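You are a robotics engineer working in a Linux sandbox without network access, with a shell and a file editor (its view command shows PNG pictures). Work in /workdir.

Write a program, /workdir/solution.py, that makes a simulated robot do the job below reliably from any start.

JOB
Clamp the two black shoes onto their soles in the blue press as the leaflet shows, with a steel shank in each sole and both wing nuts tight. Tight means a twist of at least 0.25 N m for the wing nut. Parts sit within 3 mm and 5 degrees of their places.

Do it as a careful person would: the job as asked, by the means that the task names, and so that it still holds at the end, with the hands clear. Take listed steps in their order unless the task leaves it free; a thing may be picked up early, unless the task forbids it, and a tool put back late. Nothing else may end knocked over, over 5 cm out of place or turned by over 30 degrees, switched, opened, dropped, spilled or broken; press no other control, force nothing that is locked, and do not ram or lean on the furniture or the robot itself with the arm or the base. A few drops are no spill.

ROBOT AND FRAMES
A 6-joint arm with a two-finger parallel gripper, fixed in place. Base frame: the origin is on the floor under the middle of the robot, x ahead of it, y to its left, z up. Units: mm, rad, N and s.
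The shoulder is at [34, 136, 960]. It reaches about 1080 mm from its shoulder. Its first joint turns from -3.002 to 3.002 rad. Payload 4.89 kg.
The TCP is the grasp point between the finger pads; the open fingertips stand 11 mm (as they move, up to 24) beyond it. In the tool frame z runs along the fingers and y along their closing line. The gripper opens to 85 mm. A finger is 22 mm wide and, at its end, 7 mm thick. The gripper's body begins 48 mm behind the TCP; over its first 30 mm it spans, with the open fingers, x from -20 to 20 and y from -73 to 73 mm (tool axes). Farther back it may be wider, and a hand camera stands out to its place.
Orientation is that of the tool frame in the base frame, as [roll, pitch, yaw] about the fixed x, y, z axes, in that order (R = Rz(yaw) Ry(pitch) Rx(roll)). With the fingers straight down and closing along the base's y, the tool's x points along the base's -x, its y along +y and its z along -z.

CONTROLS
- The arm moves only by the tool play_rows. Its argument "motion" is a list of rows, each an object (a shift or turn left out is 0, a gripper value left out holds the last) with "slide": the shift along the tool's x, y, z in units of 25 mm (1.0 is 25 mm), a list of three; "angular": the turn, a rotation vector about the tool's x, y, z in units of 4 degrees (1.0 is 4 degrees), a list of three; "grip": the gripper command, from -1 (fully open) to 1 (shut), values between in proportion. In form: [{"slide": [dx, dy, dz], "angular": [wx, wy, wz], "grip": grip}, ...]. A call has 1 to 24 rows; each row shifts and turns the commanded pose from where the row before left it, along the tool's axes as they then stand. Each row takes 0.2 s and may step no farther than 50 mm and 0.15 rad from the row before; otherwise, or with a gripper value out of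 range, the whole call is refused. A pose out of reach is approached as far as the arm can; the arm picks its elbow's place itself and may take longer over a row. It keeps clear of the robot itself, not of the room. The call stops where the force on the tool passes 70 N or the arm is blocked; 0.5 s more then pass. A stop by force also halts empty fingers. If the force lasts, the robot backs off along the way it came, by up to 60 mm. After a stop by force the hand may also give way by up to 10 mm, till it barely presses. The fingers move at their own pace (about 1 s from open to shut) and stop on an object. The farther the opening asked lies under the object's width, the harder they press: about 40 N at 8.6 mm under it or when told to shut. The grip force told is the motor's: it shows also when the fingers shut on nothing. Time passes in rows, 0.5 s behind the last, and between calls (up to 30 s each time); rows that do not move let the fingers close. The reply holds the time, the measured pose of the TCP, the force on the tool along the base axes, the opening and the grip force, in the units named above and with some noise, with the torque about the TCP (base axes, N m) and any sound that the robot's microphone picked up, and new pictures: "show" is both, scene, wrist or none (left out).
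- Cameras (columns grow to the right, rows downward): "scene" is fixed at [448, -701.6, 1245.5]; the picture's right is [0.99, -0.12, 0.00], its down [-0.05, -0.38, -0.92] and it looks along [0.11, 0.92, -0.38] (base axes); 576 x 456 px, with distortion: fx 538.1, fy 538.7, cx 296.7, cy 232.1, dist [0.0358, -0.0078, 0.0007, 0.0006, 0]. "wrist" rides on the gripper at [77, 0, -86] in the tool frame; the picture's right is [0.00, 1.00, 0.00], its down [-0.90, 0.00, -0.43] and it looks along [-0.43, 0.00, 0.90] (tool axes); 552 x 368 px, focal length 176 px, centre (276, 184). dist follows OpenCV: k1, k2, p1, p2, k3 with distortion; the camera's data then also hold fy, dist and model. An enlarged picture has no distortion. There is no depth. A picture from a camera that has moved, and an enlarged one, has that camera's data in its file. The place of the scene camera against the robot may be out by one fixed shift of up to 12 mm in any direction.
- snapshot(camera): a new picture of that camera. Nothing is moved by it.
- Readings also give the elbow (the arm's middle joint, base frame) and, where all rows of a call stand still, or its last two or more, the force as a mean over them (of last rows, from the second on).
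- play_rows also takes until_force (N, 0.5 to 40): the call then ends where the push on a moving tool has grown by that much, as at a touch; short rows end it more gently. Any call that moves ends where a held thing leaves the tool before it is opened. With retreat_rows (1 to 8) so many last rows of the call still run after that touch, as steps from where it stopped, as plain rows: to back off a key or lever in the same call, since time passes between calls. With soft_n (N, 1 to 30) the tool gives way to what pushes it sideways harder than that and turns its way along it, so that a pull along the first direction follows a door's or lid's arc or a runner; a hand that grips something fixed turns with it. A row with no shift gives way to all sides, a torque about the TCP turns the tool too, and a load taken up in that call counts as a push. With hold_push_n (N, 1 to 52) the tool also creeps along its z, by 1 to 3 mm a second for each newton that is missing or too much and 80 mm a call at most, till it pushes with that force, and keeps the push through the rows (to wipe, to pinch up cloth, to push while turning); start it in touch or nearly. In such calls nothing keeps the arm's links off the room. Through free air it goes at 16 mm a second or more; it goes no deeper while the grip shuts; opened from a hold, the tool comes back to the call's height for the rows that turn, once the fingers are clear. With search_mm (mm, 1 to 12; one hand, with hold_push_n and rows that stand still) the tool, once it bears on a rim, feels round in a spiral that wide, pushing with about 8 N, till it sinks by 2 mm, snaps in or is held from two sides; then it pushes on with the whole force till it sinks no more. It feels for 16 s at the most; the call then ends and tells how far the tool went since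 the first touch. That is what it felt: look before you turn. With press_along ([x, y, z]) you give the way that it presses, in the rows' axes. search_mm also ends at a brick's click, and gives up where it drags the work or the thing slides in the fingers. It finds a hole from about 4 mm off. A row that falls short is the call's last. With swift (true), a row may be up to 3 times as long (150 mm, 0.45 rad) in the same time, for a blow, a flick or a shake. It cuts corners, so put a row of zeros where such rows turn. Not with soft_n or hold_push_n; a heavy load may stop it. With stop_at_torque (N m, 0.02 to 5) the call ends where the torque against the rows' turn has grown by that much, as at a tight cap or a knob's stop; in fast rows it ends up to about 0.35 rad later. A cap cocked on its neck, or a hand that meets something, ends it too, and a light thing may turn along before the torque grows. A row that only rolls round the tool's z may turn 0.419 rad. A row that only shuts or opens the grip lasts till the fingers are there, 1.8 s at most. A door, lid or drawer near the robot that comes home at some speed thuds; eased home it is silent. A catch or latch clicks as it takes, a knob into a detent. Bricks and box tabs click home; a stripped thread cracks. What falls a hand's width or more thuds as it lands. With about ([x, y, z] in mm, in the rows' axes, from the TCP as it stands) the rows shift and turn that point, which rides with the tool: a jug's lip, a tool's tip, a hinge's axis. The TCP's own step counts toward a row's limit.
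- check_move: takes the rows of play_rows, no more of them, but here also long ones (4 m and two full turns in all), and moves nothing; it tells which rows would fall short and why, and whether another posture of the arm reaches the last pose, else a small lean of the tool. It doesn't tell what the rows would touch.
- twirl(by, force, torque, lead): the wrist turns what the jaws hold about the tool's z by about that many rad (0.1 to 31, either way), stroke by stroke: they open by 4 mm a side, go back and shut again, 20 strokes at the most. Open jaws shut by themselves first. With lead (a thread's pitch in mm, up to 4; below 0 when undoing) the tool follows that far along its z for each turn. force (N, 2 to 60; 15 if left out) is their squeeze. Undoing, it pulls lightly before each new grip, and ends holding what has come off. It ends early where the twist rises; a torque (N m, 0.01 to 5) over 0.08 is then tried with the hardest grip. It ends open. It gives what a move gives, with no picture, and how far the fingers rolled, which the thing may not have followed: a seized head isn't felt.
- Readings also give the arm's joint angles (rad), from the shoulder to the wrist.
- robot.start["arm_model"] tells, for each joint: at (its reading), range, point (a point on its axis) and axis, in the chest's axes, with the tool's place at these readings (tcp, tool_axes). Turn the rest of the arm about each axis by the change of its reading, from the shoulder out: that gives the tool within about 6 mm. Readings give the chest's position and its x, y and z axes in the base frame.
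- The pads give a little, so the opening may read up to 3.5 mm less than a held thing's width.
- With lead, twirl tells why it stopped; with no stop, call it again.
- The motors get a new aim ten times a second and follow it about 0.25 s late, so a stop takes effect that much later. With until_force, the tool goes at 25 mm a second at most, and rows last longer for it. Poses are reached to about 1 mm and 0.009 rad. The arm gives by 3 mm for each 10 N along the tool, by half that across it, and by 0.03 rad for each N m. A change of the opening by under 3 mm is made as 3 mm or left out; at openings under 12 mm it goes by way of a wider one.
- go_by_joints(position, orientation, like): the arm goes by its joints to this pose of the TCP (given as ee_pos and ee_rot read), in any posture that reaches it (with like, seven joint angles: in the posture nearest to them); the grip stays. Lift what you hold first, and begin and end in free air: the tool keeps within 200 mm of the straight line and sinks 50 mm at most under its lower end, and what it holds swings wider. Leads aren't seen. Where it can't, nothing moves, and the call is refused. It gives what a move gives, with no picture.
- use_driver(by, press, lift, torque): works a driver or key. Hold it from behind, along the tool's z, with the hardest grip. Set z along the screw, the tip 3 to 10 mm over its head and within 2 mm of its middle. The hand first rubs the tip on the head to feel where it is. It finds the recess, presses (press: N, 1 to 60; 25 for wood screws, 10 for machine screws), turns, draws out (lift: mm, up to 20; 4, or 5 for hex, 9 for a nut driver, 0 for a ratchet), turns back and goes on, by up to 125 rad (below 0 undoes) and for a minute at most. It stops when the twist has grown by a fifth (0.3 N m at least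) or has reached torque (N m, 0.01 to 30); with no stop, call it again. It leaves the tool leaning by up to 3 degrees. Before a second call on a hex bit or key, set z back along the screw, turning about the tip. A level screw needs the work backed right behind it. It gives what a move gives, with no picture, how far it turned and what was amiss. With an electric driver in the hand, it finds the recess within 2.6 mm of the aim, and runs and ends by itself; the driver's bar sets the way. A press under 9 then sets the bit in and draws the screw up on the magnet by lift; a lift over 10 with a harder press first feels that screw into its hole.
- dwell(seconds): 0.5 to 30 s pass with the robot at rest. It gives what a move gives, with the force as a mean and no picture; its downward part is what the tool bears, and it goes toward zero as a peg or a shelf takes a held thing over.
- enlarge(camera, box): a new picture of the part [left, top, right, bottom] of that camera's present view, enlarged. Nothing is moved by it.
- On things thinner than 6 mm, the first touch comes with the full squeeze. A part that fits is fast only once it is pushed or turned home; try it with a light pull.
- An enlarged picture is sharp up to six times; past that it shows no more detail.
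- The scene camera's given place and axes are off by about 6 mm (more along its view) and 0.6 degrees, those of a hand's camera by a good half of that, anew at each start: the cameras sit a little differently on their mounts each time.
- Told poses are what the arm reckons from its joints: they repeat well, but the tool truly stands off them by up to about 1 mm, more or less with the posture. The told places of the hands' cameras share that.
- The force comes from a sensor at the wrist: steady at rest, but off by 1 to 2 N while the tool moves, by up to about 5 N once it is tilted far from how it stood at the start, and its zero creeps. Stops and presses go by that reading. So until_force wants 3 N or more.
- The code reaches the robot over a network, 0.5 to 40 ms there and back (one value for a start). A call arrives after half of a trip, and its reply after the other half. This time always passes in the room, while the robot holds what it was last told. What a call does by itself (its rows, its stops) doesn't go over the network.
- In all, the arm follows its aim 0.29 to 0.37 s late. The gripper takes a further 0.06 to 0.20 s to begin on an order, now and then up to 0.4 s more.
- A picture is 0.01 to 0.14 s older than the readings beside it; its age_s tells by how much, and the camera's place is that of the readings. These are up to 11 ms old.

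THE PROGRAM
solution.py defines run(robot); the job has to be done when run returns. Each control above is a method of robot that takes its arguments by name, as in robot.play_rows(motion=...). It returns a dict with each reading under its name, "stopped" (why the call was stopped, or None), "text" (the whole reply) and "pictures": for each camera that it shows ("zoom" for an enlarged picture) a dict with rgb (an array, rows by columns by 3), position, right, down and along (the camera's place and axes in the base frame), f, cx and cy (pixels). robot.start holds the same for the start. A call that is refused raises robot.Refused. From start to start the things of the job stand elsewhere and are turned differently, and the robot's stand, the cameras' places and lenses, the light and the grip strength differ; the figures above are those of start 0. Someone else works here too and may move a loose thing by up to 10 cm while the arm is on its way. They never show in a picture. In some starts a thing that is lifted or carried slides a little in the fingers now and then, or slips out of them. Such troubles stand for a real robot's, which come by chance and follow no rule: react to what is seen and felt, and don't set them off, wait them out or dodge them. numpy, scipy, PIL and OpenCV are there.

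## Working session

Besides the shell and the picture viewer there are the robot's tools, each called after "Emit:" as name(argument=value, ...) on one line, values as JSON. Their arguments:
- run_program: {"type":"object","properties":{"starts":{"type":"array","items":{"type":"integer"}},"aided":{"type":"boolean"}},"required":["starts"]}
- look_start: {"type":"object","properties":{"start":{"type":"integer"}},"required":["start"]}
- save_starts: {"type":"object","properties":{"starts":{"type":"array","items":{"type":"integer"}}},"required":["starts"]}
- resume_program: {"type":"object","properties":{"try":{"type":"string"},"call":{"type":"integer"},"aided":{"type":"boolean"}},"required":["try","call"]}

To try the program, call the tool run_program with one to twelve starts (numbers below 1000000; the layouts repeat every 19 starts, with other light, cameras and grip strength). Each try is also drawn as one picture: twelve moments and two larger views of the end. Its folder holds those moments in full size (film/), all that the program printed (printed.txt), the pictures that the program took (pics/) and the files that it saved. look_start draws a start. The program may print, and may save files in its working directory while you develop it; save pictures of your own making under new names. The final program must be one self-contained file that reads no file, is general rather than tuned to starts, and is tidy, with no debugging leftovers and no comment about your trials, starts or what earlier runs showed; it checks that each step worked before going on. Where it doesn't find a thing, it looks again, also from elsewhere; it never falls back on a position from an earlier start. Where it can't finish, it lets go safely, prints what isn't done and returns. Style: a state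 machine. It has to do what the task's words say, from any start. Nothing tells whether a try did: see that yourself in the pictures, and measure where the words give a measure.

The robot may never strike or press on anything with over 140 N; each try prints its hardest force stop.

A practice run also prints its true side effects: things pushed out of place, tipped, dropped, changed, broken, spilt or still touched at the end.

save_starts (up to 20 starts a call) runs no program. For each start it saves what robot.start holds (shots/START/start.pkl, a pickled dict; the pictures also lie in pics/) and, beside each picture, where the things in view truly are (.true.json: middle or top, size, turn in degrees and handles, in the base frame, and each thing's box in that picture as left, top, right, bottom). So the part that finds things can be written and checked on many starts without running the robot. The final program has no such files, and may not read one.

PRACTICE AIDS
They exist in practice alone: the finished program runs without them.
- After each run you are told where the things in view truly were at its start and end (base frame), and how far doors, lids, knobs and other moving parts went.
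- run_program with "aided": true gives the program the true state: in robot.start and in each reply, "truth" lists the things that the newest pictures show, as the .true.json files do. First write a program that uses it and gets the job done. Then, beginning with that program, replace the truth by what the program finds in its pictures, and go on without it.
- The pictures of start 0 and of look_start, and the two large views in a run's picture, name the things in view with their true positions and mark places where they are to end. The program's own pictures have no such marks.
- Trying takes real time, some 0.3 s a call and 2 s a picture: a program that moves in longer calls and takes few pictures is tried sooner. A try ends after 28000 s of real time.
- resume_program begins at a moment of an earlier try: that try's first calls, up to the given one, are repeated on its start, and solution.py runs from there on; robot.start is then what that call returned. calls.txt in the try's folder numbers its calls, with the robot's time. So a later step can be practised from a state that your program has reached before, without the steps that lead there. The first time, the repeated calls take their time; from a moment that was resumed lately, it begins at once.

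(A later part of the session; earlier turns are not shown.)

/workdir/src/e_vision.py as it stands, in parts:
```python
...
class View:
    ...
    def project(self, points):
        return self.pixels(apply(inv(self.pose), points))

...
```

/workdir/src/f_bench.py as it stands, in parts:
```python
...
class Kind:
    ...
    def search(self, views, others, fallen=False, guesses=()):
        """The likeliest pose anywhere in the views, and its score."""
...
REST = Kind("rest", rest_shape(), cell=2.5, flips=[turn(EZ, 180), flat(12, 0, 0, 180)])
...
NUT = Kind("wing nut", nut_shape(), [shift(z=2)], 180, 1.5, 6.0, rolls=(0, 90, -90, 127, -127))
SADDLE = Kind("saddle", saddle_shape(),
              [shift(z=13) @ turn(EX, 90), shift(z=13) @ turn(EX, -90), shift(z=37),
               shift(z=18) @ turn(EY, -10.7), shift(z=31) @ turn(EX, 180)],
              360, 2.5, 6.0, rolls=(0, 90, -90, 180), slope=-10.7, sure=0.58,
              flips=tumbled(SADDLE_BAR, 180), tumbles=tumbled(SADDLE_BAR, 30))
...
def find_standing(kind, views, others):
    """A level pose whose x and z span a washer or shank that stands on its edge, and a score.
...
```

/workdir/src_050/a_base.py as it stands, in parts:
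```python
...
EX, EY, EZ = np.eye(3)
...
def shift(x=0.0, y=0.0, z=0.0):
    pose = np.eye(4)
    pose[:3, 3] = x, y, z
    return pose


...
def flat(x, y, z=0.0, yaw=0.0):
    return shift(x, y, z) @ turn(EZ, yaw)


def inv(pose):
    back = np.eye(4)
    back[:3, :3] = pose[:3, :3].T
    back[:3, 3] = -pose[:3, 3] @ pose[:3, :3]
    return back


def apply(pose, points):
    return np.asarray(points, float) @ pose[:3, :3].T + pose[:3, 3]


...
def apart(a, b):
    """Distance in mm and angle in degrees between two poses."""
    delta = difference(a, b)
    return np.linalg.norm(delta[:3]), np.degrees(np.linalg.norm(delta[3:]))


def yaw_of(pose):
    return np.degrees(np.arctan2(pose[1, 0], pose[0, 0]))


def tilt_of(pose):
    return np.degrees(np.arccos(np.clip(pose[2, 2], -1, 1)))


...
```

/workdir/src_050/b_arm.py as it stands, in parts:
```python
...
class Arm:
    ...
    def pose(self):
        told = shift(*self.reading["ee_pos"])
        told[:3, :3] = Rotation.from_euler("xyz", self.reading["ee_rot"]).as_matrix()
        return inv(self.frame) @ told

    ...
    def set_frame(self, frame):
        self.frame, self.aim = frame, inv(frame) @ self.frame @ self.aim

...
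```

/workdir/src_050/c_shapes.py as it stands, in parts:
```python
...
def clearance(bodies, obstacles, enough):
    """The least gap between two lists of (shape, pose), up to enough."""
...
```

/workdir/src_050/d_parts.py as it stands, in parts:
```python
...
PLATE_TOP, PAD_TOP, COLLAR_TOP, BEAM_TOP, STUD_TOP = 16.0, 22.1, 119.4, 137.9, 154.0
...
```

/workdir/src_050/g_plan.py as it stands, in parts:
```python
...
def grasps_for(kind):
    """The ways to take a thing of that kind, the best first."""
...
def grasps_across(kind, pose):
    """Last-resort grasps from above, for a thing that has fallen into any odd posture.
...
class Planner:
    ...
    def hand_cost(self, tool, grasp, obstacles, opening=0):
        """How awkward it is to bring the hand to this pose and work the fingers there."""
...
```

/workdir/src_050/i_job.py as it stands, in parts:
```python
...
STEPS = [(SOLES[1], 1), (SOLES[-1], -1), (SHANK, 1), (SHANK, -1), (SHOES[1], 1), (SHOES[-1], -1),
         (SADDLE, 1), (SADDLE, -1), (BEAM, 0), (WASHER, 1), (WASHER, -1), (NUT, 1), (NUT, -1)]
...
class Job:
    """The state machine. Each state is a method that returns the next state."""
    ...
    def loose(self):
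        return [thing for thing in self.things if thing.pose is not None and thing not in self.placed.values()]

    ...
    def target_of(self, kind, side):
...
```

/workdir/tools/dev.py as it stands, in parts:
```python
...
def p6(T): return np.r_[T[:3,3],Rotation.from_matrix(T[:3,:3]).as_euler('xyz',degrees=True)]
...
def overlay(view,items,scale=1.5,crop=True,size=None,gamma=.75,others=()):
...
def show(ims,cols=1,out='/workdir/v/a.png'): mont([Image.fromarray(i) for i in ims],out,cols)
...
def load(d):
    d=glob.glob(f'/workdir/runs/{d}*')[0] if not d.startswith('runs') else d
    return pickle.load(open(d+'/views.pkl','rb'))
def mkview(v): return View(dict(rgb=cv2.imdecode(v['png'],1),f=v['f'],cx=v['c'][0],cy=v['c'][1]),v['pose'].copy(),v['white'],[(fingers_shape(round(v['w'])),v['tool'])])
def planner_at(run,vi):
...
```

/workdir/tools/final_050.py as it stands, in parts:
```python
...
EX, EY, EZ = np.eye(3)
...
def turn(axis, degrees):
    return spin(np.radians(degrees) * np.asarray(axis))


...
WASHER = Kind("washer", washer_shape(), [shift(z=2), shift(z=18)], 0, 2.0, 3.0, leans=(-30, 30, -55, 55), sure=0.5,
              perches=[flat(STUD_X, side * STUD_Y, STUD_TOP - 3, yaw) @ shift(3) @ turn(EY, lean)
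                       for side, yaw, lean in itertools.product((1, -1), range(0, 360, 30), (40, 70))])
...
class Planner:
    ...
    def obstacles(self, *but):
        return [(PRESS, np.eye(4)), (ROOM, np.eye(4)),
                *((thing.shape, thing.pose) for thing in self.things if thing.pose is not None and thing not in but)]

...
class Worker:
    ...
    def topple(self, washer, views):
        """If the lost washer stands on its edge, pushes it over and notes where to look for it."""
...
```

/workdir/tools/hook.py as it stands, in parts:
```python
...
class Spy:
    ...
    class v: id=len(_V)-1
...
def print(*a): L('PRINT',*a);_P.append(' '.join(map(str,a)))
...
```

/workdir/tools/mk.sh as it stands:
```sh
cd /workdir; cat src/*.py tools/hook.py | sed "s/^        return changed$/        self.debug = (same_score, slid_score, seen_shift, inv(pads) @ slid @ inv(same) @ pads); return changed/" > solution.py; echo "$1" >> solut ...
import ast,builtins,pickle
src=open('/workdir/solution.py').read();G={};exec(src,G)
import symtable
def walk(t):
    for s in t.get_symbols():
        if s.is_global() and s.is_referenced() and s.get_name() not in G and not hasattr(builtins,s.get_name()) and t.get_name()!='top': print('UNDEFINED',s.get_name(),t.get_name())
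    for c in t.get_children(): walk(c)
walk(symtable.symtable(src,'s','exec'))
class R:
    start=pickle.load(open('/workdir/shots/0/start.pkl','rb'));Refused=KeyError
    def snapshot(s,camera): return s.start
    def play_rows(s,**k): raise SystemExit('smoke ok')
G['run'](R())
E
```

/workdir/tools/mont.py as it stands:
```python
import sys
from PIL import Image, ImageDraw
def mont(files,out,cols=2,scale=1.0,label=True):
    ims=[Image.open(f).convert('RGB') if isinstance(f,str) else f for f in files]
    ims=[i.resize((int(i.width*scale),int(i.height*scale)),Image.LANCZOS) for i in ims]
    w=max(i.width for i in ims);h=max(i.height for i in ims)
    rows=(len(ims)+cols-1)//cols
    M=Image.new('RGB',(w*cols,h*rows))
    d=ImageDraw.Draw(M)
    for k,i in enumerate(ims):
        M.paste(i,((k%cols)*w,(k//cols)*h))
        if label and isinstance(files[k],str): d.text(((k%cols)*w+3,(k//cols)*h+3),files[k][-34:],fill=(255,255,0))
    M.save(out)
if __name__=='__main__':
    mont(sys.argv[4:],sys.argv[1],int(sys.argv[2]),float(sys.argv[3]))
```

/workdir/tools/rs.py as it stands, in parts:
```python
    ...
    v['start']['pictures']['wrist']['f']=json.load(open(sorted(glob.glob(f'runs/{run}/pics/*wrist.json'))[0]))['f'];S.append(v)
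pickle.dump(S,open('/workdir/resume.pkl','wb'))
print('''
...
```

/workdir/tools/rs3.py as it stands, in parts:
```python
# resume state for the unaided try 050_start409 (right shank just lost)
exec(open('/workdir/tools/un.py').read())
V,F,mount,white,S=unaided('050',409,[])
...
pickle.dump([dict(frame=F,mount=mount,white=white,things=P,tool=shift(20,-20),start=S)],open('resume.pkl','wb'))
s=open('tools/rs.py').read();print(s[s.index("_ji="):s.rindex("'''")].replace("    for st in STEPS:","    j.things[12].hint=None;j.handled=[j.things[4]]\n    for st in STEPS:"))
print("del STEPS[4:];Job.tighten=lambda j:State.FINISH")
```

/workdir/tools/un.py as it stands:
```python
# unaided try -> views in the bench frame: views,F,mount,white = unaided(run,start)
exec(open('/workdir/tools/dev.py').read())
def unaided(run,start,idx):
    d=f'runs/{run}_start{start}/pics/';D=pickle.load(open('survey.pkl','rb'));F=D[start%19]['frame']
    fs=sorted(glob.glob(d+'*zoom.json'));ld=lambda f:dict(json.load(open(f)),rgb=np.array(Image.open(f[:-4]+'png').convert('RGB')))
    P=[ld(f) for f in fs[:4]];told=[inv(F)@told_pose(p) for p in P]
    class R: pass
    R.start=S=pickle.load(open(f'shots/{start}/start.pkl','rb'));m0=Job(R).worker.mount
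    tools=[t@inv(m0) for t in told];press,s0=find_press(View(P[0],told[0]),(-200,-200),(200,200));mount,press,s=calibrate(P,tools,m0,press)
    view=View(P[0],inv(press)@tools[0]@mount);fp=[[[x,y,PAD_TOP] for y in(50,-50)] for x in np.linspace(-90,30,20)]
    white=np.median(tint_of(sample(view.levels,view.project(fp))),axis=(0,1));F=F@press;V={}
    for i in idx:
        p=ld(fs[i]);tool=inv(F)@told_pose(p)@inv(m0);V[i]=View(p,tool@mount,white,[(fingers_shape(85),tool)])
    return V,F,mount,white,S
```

```bash
cd /workdir && export OMP_NUM_THREADS=1; grep -H "'until_force': 5}" runs/0[34]*/log.txt | cut -c1-120 | head
cat > /tmp/c.py <<'E'
exec(open('/workdir/tools/dev.py').read())
import subprocess
G={};exec(open('tools/final_050.py').read(),G)
for l in subprocess.getoutput('''grep -H "'until_force': 5}" runs/0[34]*/log.txt''').split('\n')[:6]:
    d=l.split('/log')[0];call=int(l.split(':')[1].split()[0]);V,_=load(d);idx=[i for i,v in enumerate(V) if v['call']<=call and v['f']<300 and v['tool'][2,3]>250]
    g=[idx[-1]]
    while g[0]-1 in idx and len(g)<7: g.insert(0,g[0]-1)
    j=planner_at(d[5:],g[-1]);w=j.worker;views=[mkview(V[i]) for i in g];th=[t for t in j.things if t.kind is WASHER and t.pose is None][0]
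    w.travel=lambda *a:0;w.move=lambda *a,**k:0;w.arm.move=lambda a,b,**k:print('  stroke',p6(a@turn(EY,180)),p6(b)[:3])
    ob=j.planner.obstacles();a=G['find_standing_washer'](views,ob);b=find_standing(WASHER,views,ob);print(d,call,p6(a[0]),round(a[1],2),p6(b[0]),round(b[1],2));w.topple(th,views)
E
python3 /tmp/c.py
```

```text
runs/041_start252/log.txt: 18    play {'until_force': 5} 17.8 271.8 39.0 0.3 0.0 5.1 w 0.0 ff 22.2 F [ 0.5  0.1 -0.5] M Traceback (most recent call last):
  File "/tmp/c.py", line 10, in <module>
    ob=j.planner.obstacles();a=G['find_standing_washer'](views,ob);b=find_standing(WASHER,views,ob);print(d,call,p6(a[0]),round(a[1],2),p6(b[0]),round(b[1],2));w.topple(th,views)
                               ~~~~~~~~~~~~~~~~~~~~~~~~~^^^^^^^^^^
  File "<string>", line 1104, in find_standing_washer
TypeError: View.glints() missing 2 required positional arguments: 'shortest' and 'longest'
```

```bash
cd /workdir && export OMP_NUM_THREADS=1 && sed -i "s/^import subprocess/import subprocess;View.glints.__defaults__=(10,36)/" /tmp/c.py && python3 /tmp/c.py
```

```text
runs/041_start252 18 [ 20.29 269.5   12.     0.     0.    50.  ] 0.95 [ 20.29 269.5   12.     0.     0.    50.  ] 0.95
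  stroke [ 35.61 256.64  39.03   0.    -0.     5.  ] [ 17.23 272.07  39.03]
```

```bash
cd /workdir && cat src/*.py > solution.py && cp solution.py tools/final_053.py && cp -r src src_053 && python3 -c "
import ast;s=open('solution.py').read();ast.parse(s);G={};exec(s,G);print(len(s.splitlines()),max(map(len,s.splitlines())),'find_standing_washer' in s,'open(' in s,'debug' in s)"
```

```text
2161 120 False False False
```

Emit:
run_program(starts=[410,411,412,413,414,415])

```text
start 410: the program ran to its end; ended at 1308 s after 772 calls; force stops 0; side effects: none; picture: runs/053_start410/film.png
truly, at the start (base frame, mm): left gum cup sole middle [341.0, 617.0, 746.0], turned 45.0 degrees; left black shoe without sole middle [266.0, 691.0, 777.0], turned 45.0 degrees; press saddle middle [163.0, 751.0, 777.0], turned 65.0 degrees; steel shank middle [130.0, 595.0, 759.0], turned -45.0 degrees; press washer middle [190.0, 536.0, 759.0], turned -45.0 degrees; right gum cup sole middle [705.0, 253.0, 746.0], turned 45.0 degrees; right black shoe without sole middle [779.0, 179.0, 777.0], turned 44.0 degrees; press saddle middle [806.0, 37.0, 759.0], turned 139.0 degrees; steel shank middle [572.0, 139.0, 759.0], turned -49.0 degrees; press washer middle [627.0, 75.0, 759.0], turned -49.0 degrees; press beam middle [342.0, 500.0, 749.0], turned 46.0 degrees; wing nut middle [206.0, 483.0, 759.0], turned 80.0 degrees; wing nut middle [501.0, 200.0, 751.0], turned -5.0 degrees; right hardware board middle [615.0, 89.0, 752.0], turned -49.0 degrees
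truly, at the end (base frame, mm): left gum cup sole middle [442.0, 424.0, 768.0], turned 44.0 degrees; left black shoe without sole middle [442.0, 423.0, 806.0], turned 45.0 degrees; press saddle middle [439.0, 423.0, 828.0], turned 45.0 degrees; press washer middle [381.0, 457.0, 878.0], turned -68.0 degrees; right gum cup sole middle [513.0, 355.0, 768.0], turned 45.0 degrees; right black shoe without sole middle [512.0, 355.0, 806.0], turned 45.0 degrees; press saddle middle [511.0, 354.0, 828.0], turned 45.0 degrees; press washer middle [545.0, 293.0, 878.0], turned -12.0 degrees; press beam middle [464.0, 375.0, 868.0], turned -45.0 degrees; wing nut middle [381.0, 457.0, 891.0], turned 135.0 degrees; wing nut middle [546.0, 293.0, 891.0], turned 126.0 degrees; leaflet middle [638.0, 550.0, 873.0], turned -45.0 degrees; right hardware board middle [615.0, 89.0, 752.0], turned -49.0 degrees; right saddle rest middle [817.0, 95.0, 766.0], turned 45.0 degrees
truly, parts that move: far heel flap of the upper turns from 110 (shut) to 0 (open) degrees: -0 at the start, -0 to -0 on the way, -0 at the end; heel end flap of the upper turns from 110 (shut) to 0 (open) degrees: -0 at the start, -0 to -0 on the way, -0 at the end
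the right wing nut bears 0.56 N m
the left wing nut bears 0.52 N m
the right wing nut bears 0.72 N m
Done.

start 411: the program ran to its end; ended at 1431 s after 811 calls; force stops 0; side effects: none; picture: runs/053_start411/film.png
truly, at the start (base frame, mm): left gum cup sole middle [412.0, 617.0, 746.0], turned 45.0 degrees; left black shoe without sole middle [337.0, 700.0, 777.0], turned 48.0 degrees; press saddle middle [268.0, 751.0, 777.0], turned 47.0 degrees; steel shank middle [202.0, 592.0, 759.0], turned -51.0 degrees; press washer middle [256.0, 527.0, 759.0], turned -51.0 degrees; right gum cup sole middle [776.0, 253.0, 746.0], turned 45.0 degrees; right black shoe without sole middle [889.0, 213.0, 777.0], turned 43.0 degrees; press saddle middle [912.0, 69.0, 777.0], turned 51.0 degrees; steel shank middle [632.0, 147.0, 759.0], turned -45.0 degrees; press washer middle [691.0, 87.0, 759.0], turned -45.0 degrees; press beam middle [420.0, 509.0, 749.0], turned 45.0 degrees; wing nut middle [393.0, 624.0, 757.0], turned -166.0 degrees; wing nut middle [818.0, 299.0, 757.0], turned -154.0 degrees; left hardware board middle [244.0, 541.0, 752.0], turned -51.0 degrees; left saddle rest middle [269.0, 752.0, 766.0], turned 47.0 degrees
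truly, at the end (base frame, mm): left gum cup sole middle [513.0, 424.0, 768.0], turned 44.0 degrees; left black shoe without sole middle [513.0, 424.0, 806.0], turned 45.0 degrees; press saddle middle [511.0, 424.0, 828.0], turned 45.0 degrees; press washer middle [452.0, 457.0, 878.0], turned -81.0 degrees; right gum cup sole middle [583.0, 354.0, 768.0], turned 45.0 degrees; right black shoe without sole middle [582.0, 353.0, 806.0], turned 46.0 degrees; press saddle middle [582.0, 352.0, 828.0], turned 45.0 degrees; press washer middle [616.0, 293.0, 878.0], turned -6.0 degrees; press beam middle [534.0, 375.0, 868.0], turned -45.0 degrees; wing nut middle [616.0, 293.0, 891.0], turned 130.0 degrees; wing nut middle [452.0, 457.0, 891.0], turned 130.0 degrees; leaflet middle [709.0, 550.0, 873.0], turned -45.0 degrees; right hardware board middle [679.0, 100.0, 752.0], turned -45.0 degrees
truly, parts that move: far heel flap of the upper turns from 110 (shut) to 0 (open) degrees: -0 at the start, -0 to -0 on the way, -0 at the end; near heel flap of the upper turns from 110 (shut) to 0 (open) degrees: -0 at the start, -0 to -0 on the way, -0 at the end; heel end flap of the upper turns from 110 (shut) to 0 (open) degrees: -0 at the start, -0 to -0 on the way, -0 at the end
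PLACE: the shoe has slipped out of the fingers
the right wing nut bears 0.50 N m
the left wing nut bears 0.64 N m
the right wing nut bears 0.59 N m
Done.

start 412: the program ran to its end; ended at 1371 s after 786 calls; force stops 0; side effects: none; picture: runs/053_start412/film.png
truly, at the start (base frame, mm): left gum cup sole middle [376.0, 652.0, 746.0], turned 45.0 degrees; left black shoe without sole middle [352.0, 777.0, 777.0], turned 41.0 degrees; press saddle middle [188.0, 792.0, 756.0], turned -134.0 degrees; steel shank middle [145.0, 620.0, 759.0], turned -43.0 degrees; press washer middle [206.0, 562.0, 759.0], turned -43.0 degrees; right gum cup sole middle [748.0, 288.0, 746.0], turned 44.0 degrees; right black shoe without sole middle [868.0, 261.0, 777.0], turned 44.0 degrees; press saddle middle [876.0, 115.0, 777.0], turned 57.0 degrees; steel shank middle [601.0, 178.0, 759.0], turned -48.0 degrees; press washer middle [657.0, 116.0, 759.0], turned -48.0 degrees; press beam middle [384.0, 545.0, 749.0], turned 45.0 degrees; wing nut middle [354.0, 651.0, 757.0], turned 18.0 degrees; wing nut middle [622.0, 257.0, 751.0], turned -21.0 degrees; right hardware board middle [645.0, 129.0, 752.0], turned -48.0 degrees; heel end flap of the upper middle [880.0, -24.0, 804.0], turned to -0.0 degrees (shut 110.0, open 0.0)
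truly, at the end (base frame, mm): left gum cup sole middle [479.0, 459.0, 768.0], turned 45.0 degrees; left black shoe without sole middle [478.0, 459.0, 806.0], turned 45.0 degrees; press saddle middle [477.0, 459.0, 828.0], turned 45.0 degrees; press washer middle [417.0, 492.0, 878.0], turned -82.0 degrees; right gum cup sole middle [549.0, 389.0, 768.0], turned 45.0 degrees; right black shoe without sole middle [548.0, 389.0, 806.0], turned 46.0 degrees; press saddle middle [548.0, 387.0, 828.0], turned 45.0 degrees; press washer middle [581.0, 328.0, 878.0], turned -21.0 degrees; press beam middle [499.0, 410.0, 868.0], turned -45.0 degrees; wing nut middle [417.0, 492.0, 891.0], turned 130.0 degrees; wing nut middle [581.0, 328.0, 891.0], turned 123.0 degrees; leaflet middle [673.0, 585.0, 873.0], turned -45.0 degrees; right hardware board middle [645.0, 129.0, 752.0], turned -48.0 degrees
truly, parts that move: heel end flap of the upper turns from 110 (shut) to 0 (open) degrees: -0 at the start, -0 to -0 on the way, -0 at the end; far heel flap of the upper turns from 110 (shut) to 0 (open) degrees: -0 at the start, -0 to -0 on the way, -0 at the end
the right wing nut bears 0.71 N m
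the left wing nut bears 0.51 N m
the right wing nut bears 0.80 N m
Done.

start 413: the program ran to its end; ended at 1592 s after 898 calls; force stops 0; side effects: none; picture: runs/053_start413/film.png
truly, at the start (base frame, mm): left gum cup sole middle [266.0, 694.0, 746.0], turned 46.0 degrees; left black shoe without sole middle [223.0, 797.0, 777.0], turned 44.0 degrees; press saddle middle [40.0, 792.0, 777.0], turned 44.0 degrees; steel shank middle [37.0, 665.0, 759.0], turned -38.0 degrees; press washer middle [103.0, 614.0, 759.0], turned -38.0 degrees; right gum cup sole middle [634.0, 323.0, 746.0], turned 45.0 degrees; right black shoe without sole middle [719.0, 257.0, 777.0], turned 46.0 degrees; press saddle middle [836.0, 186.0, 756.0], turned -125.0 degrees; steel shank middle [509.0, 191.0, 759.0], turned -47.0 degrees; press washer middle [567.0, 130.0, 759.0], turned -47.0 degrees; press beam middle [278.0, 580.0, 749.0], turned 45.0 degrees; wing nut middle [276.0, 714.0, 757.0], turned 123.0 degrees; wing nut middle [504.0, 300.0, 751.0], turned 134.0 degrees; left hardware board middle [89.0, 625.0, 752.0], turned -38.0 degrees; left saddle rest middle [41.0, 793.0, 766.0], turned 44.0 degrees
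truly, at the end (base frame, mm): left gum cup sole middle [372.0, 495.0, 768.0], turned 44.0 degrees; left black shoe without sole middle [372.0, 495.0, 806.0], turned 44.0 degrees; press saddle middle [370.0, 495.0, 828.0], turned 45.0 degrees; press washer middle [310.0, 528.0, 878.0], turned -68.0 degrees; right gum cup sole middle [442.0, 425.0, 768.0], turned 45.0 degrees; right black shoe without sole middle [441.0, 426.0, 806.0], turned 45.0 degrees; press saddle middle [441.0, 425.0, 828.0], turned 45.0 degrees; press washer middle [475.0, 364.0, 878.0], turned -18.0 degrees; press beam middle [393.0, 446.0, 868.0], turned 135.0 degrees; wing nut middle [475.0, 364.0, 891.0], turned 131.0 degrees; wing nut middle [311.0, 528.0, 891.0], turned -50.0 degrees; leaflet middle [567.0, 620.0, 873.0], turned -45.0 degrees; right hardware board middle [554.0, 143.0, 752.0], turned -47.0 degrees; right saddle rest middle [756.0, 177.0, 766.0], turned 45.0 degrees
truly, parts that move: far heel flap of the upper turns from 110 (shut) to 0 (open) degrees: -0 at the start, -0 to -0 on the way, -0 at the end; heel end flap of the upper turns from 110 (shut) to 0 (open) degrees: -0 at the start, -0 to -0 on the way, -0 at the end
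FETCH: the shoe has nearly slipped out of the fingers
PLACE: the shoe has slipped out of the fingers
FETCH: the fingers missed the shank
CHECK: the saddle is not where it should be
the right wing nut bears 0.51 N m
the left wing nut bears 0.61 N m
the right wing nut bears 0.53 N m
Done.

start 414: the program ran to its end; ended at 1576 s after 830 calls; force stops 0; side effects: none; picture: runs/053_start414/film.png
truly, at the start (base frame, mm): left gum cup sole middle [363.0, 642.0, 746.0], turned 45.0 degrees; left black shoe without sole middle [322.0, 744.0, 777.0], turned 44.0 degrees; press saddle middle [294.0, 834.0, 777.0], turned 45.0 degrees; steel shank middle [138.0, 630.0, 759.0], turned -42.0 degrees; press washer middle [200.0, 573.0, 759.0], turned -42.0 degrees; right gum cup sole middle [744.0, 288.0, 746.0], turned 45.0 degrees; right black shoe without sole middle [815.0, 213.0, 777.0], turned 45.0 degrees; press saddle middle [978.0, 197.0, 756.0], turned -139.0 degrees; steel shank middle [587.0, 211.0, 759.0], turned -47.0 degrees; press washer middle [644.0, 150.0, 759.0], turned -47.0 degrees; press beam middle [384.0, 545.0, 749.0], turned 45.0 degrees; wing nut middle [736.0, 301.0, 758.0], turned 129.0 degrees; right hardware board middle [632.0, 163.0, 752.0], turned -47.0 degrees
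truly, at the end (base frame, mm): left gum cup sole middle [478.0, 458.0, 768.0], turned 44.0 degrees; left black shoe without sole middle [478.0, 458.0, 806.0], turned 45.0 degrees; press saddle middle [476.0, 459.0, 828.0], turned 45.0 degrees; press washer middle [417.0, 493.0, 879.0], turned -81.0 degrees; right gum cup sole middle [546.0, 390.0, 768.0], turned 46.0 degrees; right black shoe without sole middle [547.0, 390.0, 806.0], turned 46.0 degrees; press saddle middle [547.0, 388.0, 828.0], turned 45.0 degrees; press washer middle [581.0, 329.0, 879.0], turned -20.0 degrees; press beam middle [498.0, 411.0, 868.0], turned -45.0 degrees; wing nut middle [172.0, 726.0, 751.0], turned -157.0 degrees; wing nut middle [684.0, 388.0, 748.0], turned -134.0 degrees; leaflet middle [673.0, 585.0, 873.0], turned -45.0 degrees; right hardware board middle [632.0, 163.0, 752.0], turned -47.0 degrees
truly, parts that move: heel end flap of the upper turns from 110 (shut) to 0 (open) degrees: -0 at the start, -0 to -0 on the way, -0 at the end; far heel flap of the upper turns from 110 (shut) to 0 (open) degrees: -0 at the start, -0 to -0 on the way, -0 at the end; near heel flap of the upper turns from 110 (shut) to 0 (open) degrees: -0 at the start, -0 to -0 on the way, -0 at the end
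PLACE: the wing nut has slipped out of the fingers
FETCH: the fingers missed the wing nut
FETCH: the fingers missed the wing nut
FETCH: the fingers missed the wing nut
FETCH: the fingers missed the wing nut
FETCH: the fingers missed the wing nut
FETCH: the fingers missed the wing nut
FETCH: the fingers missed the wing nut
FETCH: the fingers missed the wing nut
FETCH: the fingers missed the wing nut
FETCH: the fingers missed the wing nut
FETCH: the fingers missed the wing nut
FETCH: the fingers missed the wing nut
FETCH: the fingers missed the wing nut
FETCH: the fingers missed the wing nut
FETCH: the fingers missed the wing nut
FETCH: the fingers missed the wing nut
Not done: the left wing nut is not in place; the right wing nut is not in place; the left wing nut is not tight; the right wing nut is not tight

start 415: the program ran to its end; ended at 1422 s after 831 calls; force stops 0; side effects: none; picture: runs/053_start415/film.png
truly, at the start (base frame, mm): left gum cup sole middle [306.0, 581.0, 746.0], turned 45.0 degrees; left black shoe without sole middle [244.0, 678.0, 777.0], turned 44.0 degrees; press saddle middle [147.0, 751.0, 777.0], turned 53.0 degrees; steel shank middle [95.0, 560.0, 759.0], turned -45.0 degrees; press washer middle [155.0, 500.0, 759.0], turned -45.0 degrees; right gum cup sole middle [670.0, 217.0, 746.0], turned 45.0 degrees; right black shoe without sole middle [750.0, 139.0, 777.0], turned 44.0 degrees; press saddle middle [909.0, 128.0, 752.0], turned 31.0 degrees; steel shank middle [523.0, 110.0, 759.0], turned -45.0 degrees; press washer middle [583.0, 51.0, 759.0], turned -45.0 degrees; press beam middle [314.0, 474.0, 749.0], turned 45.0 degrees; wing nut middle [73.0, 512.0, 751.0], turned -57.0 degrees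; wing nut middle [652.0, 137.0, 751.0], turned -135.0 degrees; leaflet middle [603.0, 514.0, 873.0], turned -45.0 degrees; right hardware board middle [570.0, 64.0, 752.0], turned -45.0 degrees
truly, at the end (base frame, mm): left gum cup sole middle [407.0, 388.0, 768.0], turned 44.0 degrees; left black shoe without sole middle [407.0, 388.0, 806.0], turned 44.0 degrees; press saddle middle [405.0, 388.0, 828.0], turned 45.0 degrees; press washer middle [346.0, 422.0, 878.0], turned -82.0 degrees; right gum cup sole middle [477.0, 319.0, 768.0], turned 45.0 degrees; right black shoe without sole middle [477.0, 319.0, 806.0], turned 45.0 degrees; press saddle middle [476.0, 318.0, 828.0], turned 45.0 degrees; press washer middle [509.0, 258.0, 878.0], turned -5.0 degrees; press beam middle [428.0, 339.0, 868.0], turned -45.0 degrees; wing nut middle [346.0, 422.0, 891.0], turned -47.0 degrees; wing nut middle [510.0, 258.0, 891.0], turned -51.0 degrees; leaflet middle [603.0, 514.0, 873.0], turned -45.0 degrees; right hardware board middle [570.0, 64.0, 752.0], turned -45.0 degrees; right saddle rest middle [782.0, 60.0, 766.0], turned 45.0 degrees
truly, parts that move: far heel flap of the upper turns from 110 (shut) to 0 (open) degrees: -0 at the start, -0 to -0 on the way, -0 at the end; near heel flap of the upper turns from 110 (shut) to 0 (open) degrees: -0 at the start, -0 to -0 on the way, -0 at the end; heel end flap of the upper turns from 110 (shut) to 0 (open) degrees: -0 at the start, -0 to -0 on the way, -0 at the end
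FETCH: the shoe is not where it should be
the right wing nut bears 0.63 N m
the left wing nut bears 0.56 N m
the right wing nut bears 0.61 N m
Done.
```

```bash
cd /workdir && export OMP_NUM_THREADS=1; cat > /tmp/a.py <<'E'
exec(open('/workdir/tools/un.py').read())
import shutil,os
n=len(glob.glob('runs/053_start414/pics/*zoom.png'));print(n)
V,F,mount,white,S=unaided('053',414,range(n-95,n))
c=apply(inv(F),[684,388,748]);print(c)
ims=[]
for i,v in V.items():
    px=v.project([c])[0]
    if np.all((px>20)&(px<v.size-20)):
        s=v.focal/np.linalg.norm(v.eye-c);k=2.6/s
        M=np.array([[k,0,130-px[0]*k],[0,k,110-px[1]*k]])
        im=cv2.warpAffine((255*(v.rgb/255)**.8).astype(np.uint8),M,(260,220),flags=cv2.INTER_CUBIC);cv2.putText(im,f'{i} {(v.eye-c).round()}',(2,12),0,.4,(255,255,0));ims.append(im)
        print(i,p6(v.pose@inv(mount)@turn(EY,180)).round(1)) if (v.pose@inv(mount))[2,3]<40 else 0
show(ims[:25],5)
E
ls shots/414 2>/dev/null
```

```text
(no output)
```

Emit:
save_starts(starts=[414])

```text
shots/414: start.pkl, pics/000_scene.true.json, pics/000_wrist.true.json
```

```bash
cd /workdir && export OMP_NUM_THREADS=1 && python3 /tmp/a.py
```

```text
196
[  95.44 -146.25    8.31]
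118 [  75.6 -154.6   31.5    0.    21.9  -94.8]
123 [  76.8 -153.5   32.1   -0.1   22.1  -90.3]
128 [  78.9 -153.6   31.6    0.1   22.2  -90.4]
133 [  80.1 -153.5   31.6   -0.1   22.   -90.3]
138 [  80.8 -153.4   30.8    0.1   22.   -89.7]
143 [  82.5 -153.7   31.6   -0.2   22.1  -90.3]
148 [  83.7 -153.4   33.1   -0.2   22.3  -90.6]
153 [  84.7 -153.7   31.7    0.    22.   -90.2]
158 [  85.  -153.7   31.8    0.1   22.3  -90.6]
163 [  86.4 -153.7   31.3    0.2   21.9  -90.2]
168 [  86.7 -154.3   30.8    0.1   22.2  -90.9]
173 [  87.8 -153.5   32.2    0.1   21.9  -90. ]
178 [  89.5 -154.    31.5    0.1   22.3  -90.6]
183 [  90.5 -153.2   31.5    0.1   21.9  -90.4]
188 [  91.6 -153.    31.5    0.2   21.9  -90.3]
193 [  92.6 -153.4   31.3    0.3   21.9  -91.1]
```

View /workdir/v/a.png

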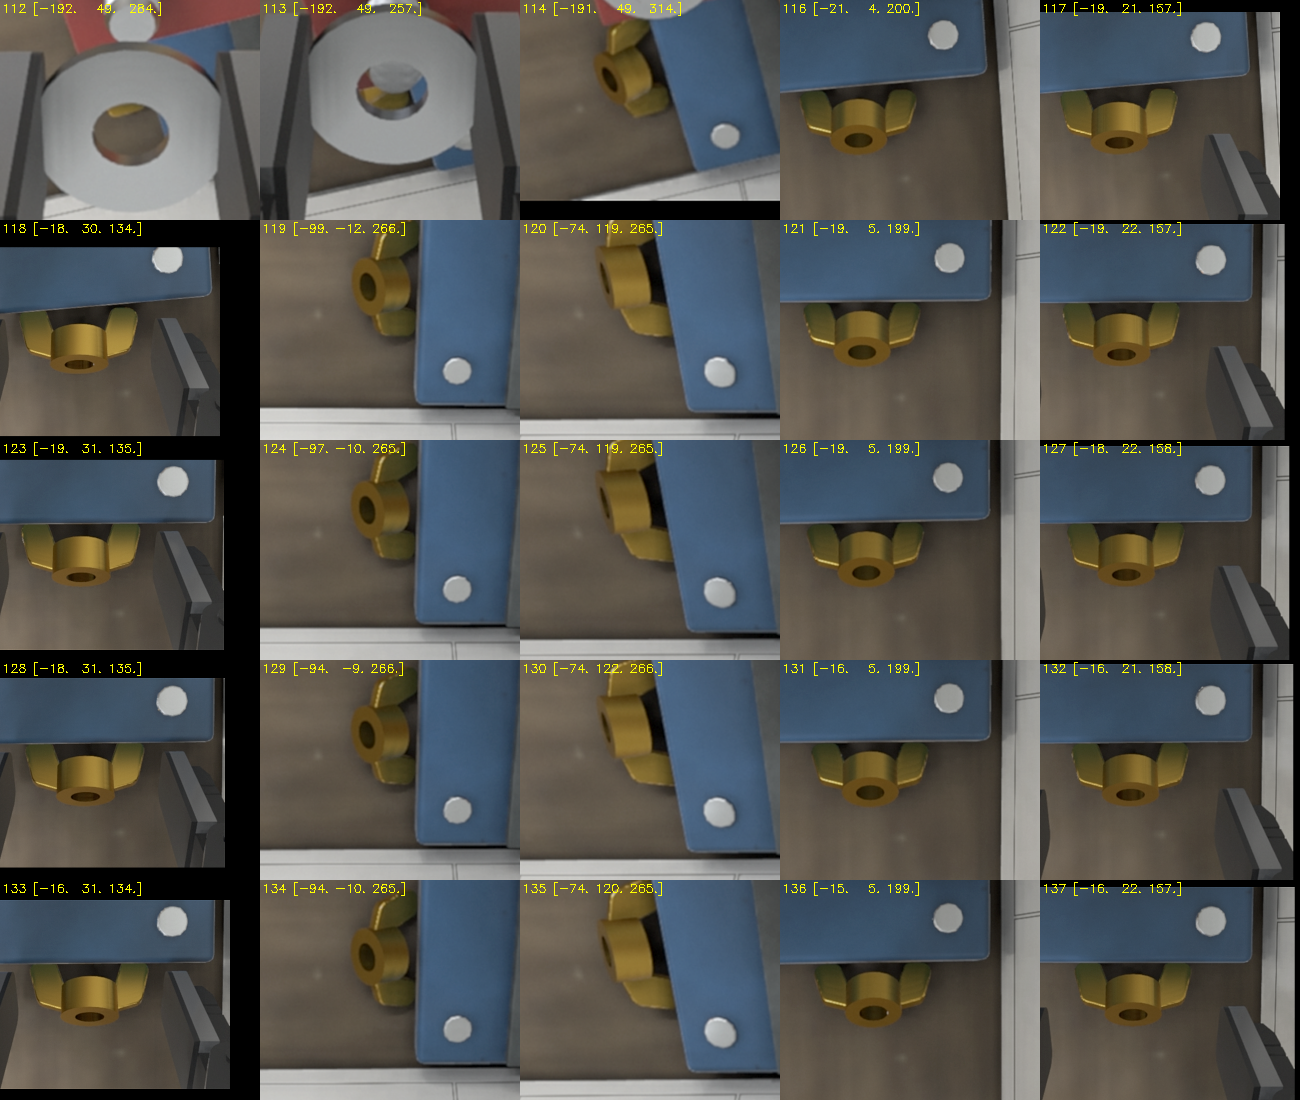

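```bash
cd /workdir && export OMP_NUM_THREADS=1 && cat > tools/rs4.py <<'E'
# resume state for the unaided try 053_start414 (washers on, nut beside the plate)
exec(open('/workdir/tools/un.py').read())
V,F,mount,white,S=unaided('053',414,[*range(4,11),119,120])
class R: start=S
j=Job(R);views=[V[i] for i in range(4,11)]
for t in j.things:
    ob=j.planner.obstacles(t);t.pose,s=t.kind.search(views,ob,False,[flat(*at[:2,3],0,yaw_of(at)) for sh,at in ob if sh is SADDLE.shape] if t.kind is REST else ())
for st in STEPS[:11]:
    tg=j.target_of(*st);t=min((t for t in j.loose() if t.kind is st[0]),key=lambda t:apart(t.pose,tg.poses[0])[0]);t.pose=tg.poses[0];j.placed[st]=t
nuts=sorted((t for t in j.things if t.kind is NUT),key=lambda t:t.pose[1,3])
nuts[0].pose,s=NUT.search([V[119],V[120]],j.planner.obstacles(nuts[0]),True);print(s,[p6(t.pose) for t in nuts],apply(inv(F),[172,726,751]),file=sys.stderr)
pickle.dump([dict(frame=F,mount=mount,white=white,things=[t.pose for t in j.things],tool=shift(20,-20),start=S)],open('resume.pkl','wb'))
s=open('tools/rs.py').read();print(s[s.index("_ji="):s.rindex("'''")])
E
python3 tools/rs4.py > /tmp/rs.txt; cp resume.pkl v/resume414.pkl; bash tools/mk.sh "$(cat /tmp/rs.txt)
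MOST_ERRANDS=1
_g=Arm.grip
def _gg(a,o):
    _g(a,o)
    if o==0: _W[0].look([176,100,376,233])
Arm.grip=_gg"; grep enlarge runs/053_start414/calls.txt | sed -n 119,123p
```

```text
UNDEFINED _rng _hover
UNDEFINED _rng _travel
UNDEFINED _rng call
485 755.8 s enlarge
494 772.8 s enlarge
497 775.9 s enlarge
500 798.8 s enlarge
504 804.7 s enlarge0.5816973190880602 [array([  76.27, -155.06,   14.73,  125.67,   -0.25,  179.59]), array([-27.74, 453.84,   0.02,  -1.96,   0.64, 158.16])] [-27.76 454.76  11.3 ]
smoke ok
```

Emit:
resume_program(try="053_start414", call=496, aided=true)

```text
start 414: the program ran to its end; ended at 832 s after 27 calls; force stops 0; side effects: none; picture: runs/055_start414/film.png
truly, at the start (base frame, mm): left gum cup sole middle [363.0, 642.0, 746.0], turned 45.0 degrees; left black shoe without sole middle [322.0, 744.0, 777.0], turned 44.0 degrees; press saddle middle [294.0, 834.0, 777.0], turned 45.0 degrees; steel shank middle [138.0, 630.0, 759.0], turned -42.0 degrees; press washer middle [200.0, 573.0, 759.0], turned -42.0 degrees; right gum cup sole middle [744.0, 288.0, 746.0], turned 45.0 degrees; right black shoe without sole middle [815.0, 213.0, 777.0], turned 45.0 degrees; press saddle middle [978.0, 197.0, 756.0], turned -139.0 degrees; steel shank middle [587.0, 211.0, 759.0], turned -47.0 degrees; press washer middle [644.0, 150.0, 759.0], turned -47.0 degrees; press beam middle [384.0, 545.0, 749.0], turned 45.0 degrees; wing nut middle [736.0, 301.0, 758.0], turned 129.0 degrees; right hardware board middle [632.0, 163.0, 752.0], turned -47.0 degrees
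truly, at the end (base frame, mm): left gum cup sole middle [478.0, 458.0, 768.0], turned 44.0 degrees; left black shoe without sole middle [478.0, 458.0, 806.0], turned 45.0 degrees; press saddle middle [476.0, 459.0, 828.0], turned 45.0 degrees; press washer middle [417.0, 493.0, 879.0], turned -81.0 degrees; right gum cup sole middle [546.0, 390.0, 768.0], turned 46.0 degrees; right black shoe without sole middle [547.0, 390.0, 806.0], turned 46.0 degrees; press saddle middle [547.0, 388.0, 828.0], turned 45.0 degrees; press washer middle [581.0, 329.0, 879.0], turned -20.0 degrees; press beam middle [498.0, 411.0, 868.0], turned -45.0 degrees; wing nut middle [172.0, 726.0, 751.0], turned -157.0 degrees; wing nut middle [672.0, 377.0, 748.0], turned -134.0 degrees; leaflet middle [673.0, 585.0, 873.0], turned -45.0 degrees; right hardware board middle [632.0, 163.0, 752.0], turned -47.0 degrees
truly, parts that move: heel end flap of the upper turns from 110 (shut) to 0 (open) degrees: -0 at the start, -0 to -0 on the way, -0 at the end; far heel flap of the upper turns from 110 (shut) to 0 (open) degrees: -0 at the start, -0 to -0 on the way, -0 at the end; near heel flap of the upper turns from 110 (shut) to 0 (open) degrees: -0 at the start, -0 to -0 on the way, -0 at the end
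2 Not done: the left wing nut is not in place; the right wing nut is not in place; the left wing nut i
```

```bash
cd /workdir && export OMP_NUM_THREADS=1; cut -c1-200 runs/055_start414/log.txt | head -50; cat > /tmp/a.py <<'E'
exec(open('/workdir/tools/dev.py').read())
V,F=load('055_start414');show([overlay(mkview(v),[],1.0) for v in V[2:4]],2)
E
python3 /tmp/a.py
```

```text
  0 == SEARCH cpu 0 
  0 == CHECK cpu 0 
  0 == CHOOSE cpu 0 
  0 == FETCH cpu 18 
  0 TAKE wing nut 76.3 -155.1 14.7 125.7 -0.3 179.6 tool 76.2 -154.6 31.2 0.0 22.0 -90.4 w 45.20940084652714 cpu 18
  3   #0 polish wing nut v [0] 76.1 -154.8 16.2 125.4 -0.2 179.8 s=0.52 | err [-0.2 -0.6  1.7] -0.2 tilt 126
  3   #1 settle wing nut v [0] 76.1 -154.9 14.6 127.0 0.0 179.8 s=0.50 | err [-0.2 -0.8 -0.1] -0.2 tilt 126
  4    play  77.1 -181.3 95.8 0.1 22.2 -90.2 w 53.2 ff 0.0 F [0.7 0.  2.3] M [-0.11, 0.07, 0.03] 
  5    play {'until_force': 10} 76.0 -162.6 54.7 0.2 20.8 -90.2 w 53.2 ff 0.0 F [ 1.3 -0.7  3. ] M [-0.05, 0.15, 0.06] 
  7   #2 settle wing nut v [1] 76.2 -154.9 13.9 127.0 0.0 179.7 s=0.54 | err [-0.1 -0.8 -0.8] -0.3 tilt 126
  8    play {'until_force': 6} 76.5 -153.6 30.4 0.1 20.8 -90.2 w 53.2 ff 0.1 F [ 0.4 -0.8  2.9] M [-0.04, 0.04, 0.02] 
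 10   #3 settle wing nut v [2] 76.2 -154.8 14.4 127.0 0.0 179.6 s=0.54 | err [-0.1 -0.8 -0.3] -0.4 tilt 126
 11    play  76.8 -158.6 40.6 0.5 20.4 -90.2 w 15.2 ff 36.9 F [-0.9 -3.9 13.3] M [-0.04, 0.18, 0.06] 
 14    play  77.7 -160.6 44.1 0.6 20.4 -90.2 w 52.8 ff 0.2 F [ 0.4 -0.4  2.5] M [-0.08, 0.05, 0.01] 
 14 RETRY the fingers missed the wing nut
 14 PRINT FETCH: the fingers missed the wing nut
 14 == RECOVER cpu 19 
 17 == SEARCH cpu 19 
 17 == CHECK cpu 19 
 19    play  76.1 -155.2 184.6 -0.3 -0.1 -0.0 w 85.1 ff 0.0 F [ 0.8 -0.1  1.3] M [-0.01, 0.08, -0.02] 
 24   #4 polish wing nut v [5] 78.8 -154.4 15.1 126.1 0.1 -179.6 s=0.58 | err [-0.4 -0.3  0.5] -0.6 tilt 126
 24   #5 settle wing nut v [5] 78.8 -154.4 15.1 127.0 0.0 -179.7 s=0.58 | err [-0.4 -0.4  0.4] -0.7 tilt 126
 24 == CHOOSE cpu 19 
 24 == FINISH cpu 19 
 27 PRINT Not done: the left wing nut is not in place; the right wing nut is not in place; the left wing nut is not tight; the right wing nut is not tight
 27 cpu 19
```

View /workdir/v/a.png

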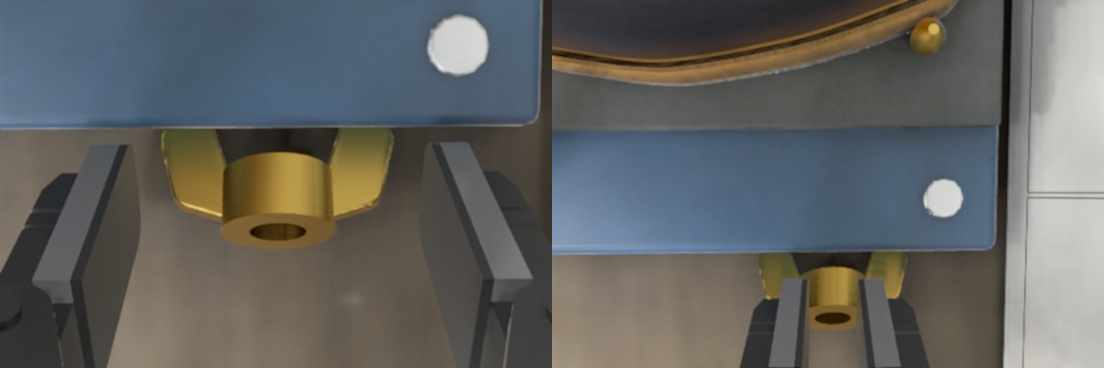

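```bash
cd /workdir && export OMP_NUM_THREADS=1 && cat > tools/mcn.py <<'E'
# nuts that have come to rest against the press: which grasps are open?
exec(open('/workdir/tools/dev.py').read())
v=pickle.load(open('v/resume414.pkl','rb'))[0]
class R: start=v['start']
j=Job(R);j.arm.set_frame(v['frame'])
for t,p in zip(j.things,v['things']): t.pose=p
nut=min((t for t in j.things if t.kind is NUT),key=lambda t:t.pose[1,3]);pl=j.planner;ob=pl.obstacles(nut)
def best(pose):
    out=(np.inf,None)
    for g in itertools.chain(grasps_for(NUT),grasps_across(NUT,pose)):
        if g.cost>=out[0]: continue
        c=g.cost+pl.hand_cost(pose@g.pose,g,ob)
        if c<out[0]: out=(c,g)
    c,g=out
    return '   ---    ' if g is None else f'{c:3.0f}/{g.width:2.0f}/{180-tilt_of(pose@g.pose):2.0f} '
print('414:',best(nut.pose))
for name,x,y0,z,d in (('beside plate',76,-175,0,EY),('by stud',-20,-175,0,EY),('front',-160,-40,0,EX),('on strip',45,-140,PLATE_TOP,EY)):
    print(name)
    for landing,roll in list(zip(NUT.landings,(0,90,-90,127,-127)))[:4]:
        if roll<0: continue
        row=''
        for yaw in range(0,360,30):
            p=flat(x,y0,z+.5,yaw)@landing
            for _ in range(40):
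                if clearance([(NUT.shape,shift(*d)@p)],ob,1)<0.3: break
                p=shift(*d)@p
            row+=best(shift(z=-.5)@p)
        print(f'{roll:4d}',row,flush=True)
E
time python3 tools/mcn.py
```

```text
414: 207/45/22 
beside plate
   0 123/45/26 133/ 4/ 0   1/19/ 0  13/19/ 0   1/19/ 0 197/41/22 123/45/26 133/ 4/ 0   1/19/ 0  13/19/ 0   1/19/ 0 197/41/22 
  90 121/45/ 0 195/43/ 0    ---       ---    201/43/22 192/43/ 0 148/45/ 5 192/43/ 0 201/43/22    ---       ---    174/45/52 
 127 121/45/ 0 195/42/ 0    ---       ---    201/42/22 192/42/ 0 206/45/22 192/42/ 0 200/42/22    ---    220/42/22 195/42/ 0 
by stud
   0 129/45/48    ---    116/19/26 116/ 4/26 116/19/26    ---    129/45/48    ---    116/19/26 116/ 4/26 116/19/26    ---    
  90 129/45/42 175/45/52    ---       ---       ---    218/43/22    ---    218/43/22    ---       ---       ---    177/45/52 
 127 128/45/42    ---       ---       ---       ---    221/42/22    ---    221/42/22    ---       ---       ---       ---    
front
   0 105/19/26 105/19/26 118/ 4/26 122/45/26 118/ 4/26 105/19/14 105/19/26 105/19/26 118/ 4/26 122/45/26 118/ 4/26 105/19/14 
  90    ---    200/43/22 196/43/22 201/45/22 196/43/22 201/43/22    ---       ---    196/43/22 124/45/20 196/43/22    ---    
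 127    ---    207/42/22 196/42/22 204/45/22 196/42/22 208/42/22    ---       ---    196/42/22 124/45/20 196/42/22    ---    
on strip
   0 129/45/48 123/45/26 198/41/22 107/19/26 107/19/26 114/19/26 129/45/48 123/45/26 198/41/22 107/19/26 107/19/26 114/19/26 
  90 129/45/42 134/45/42 202/43/22    ---       ---       ---       ---    221/45/22 202/43/22    ---       ---       ---    
 127 129/45/42 149/45/20 198/42/22 209/42/22    ---       ---    138/45/52 198/45/22 199/42/22 206/42/22    ---       ---    
real	2m0.089s
user	1m59.957s
sys	0m0.056s
```

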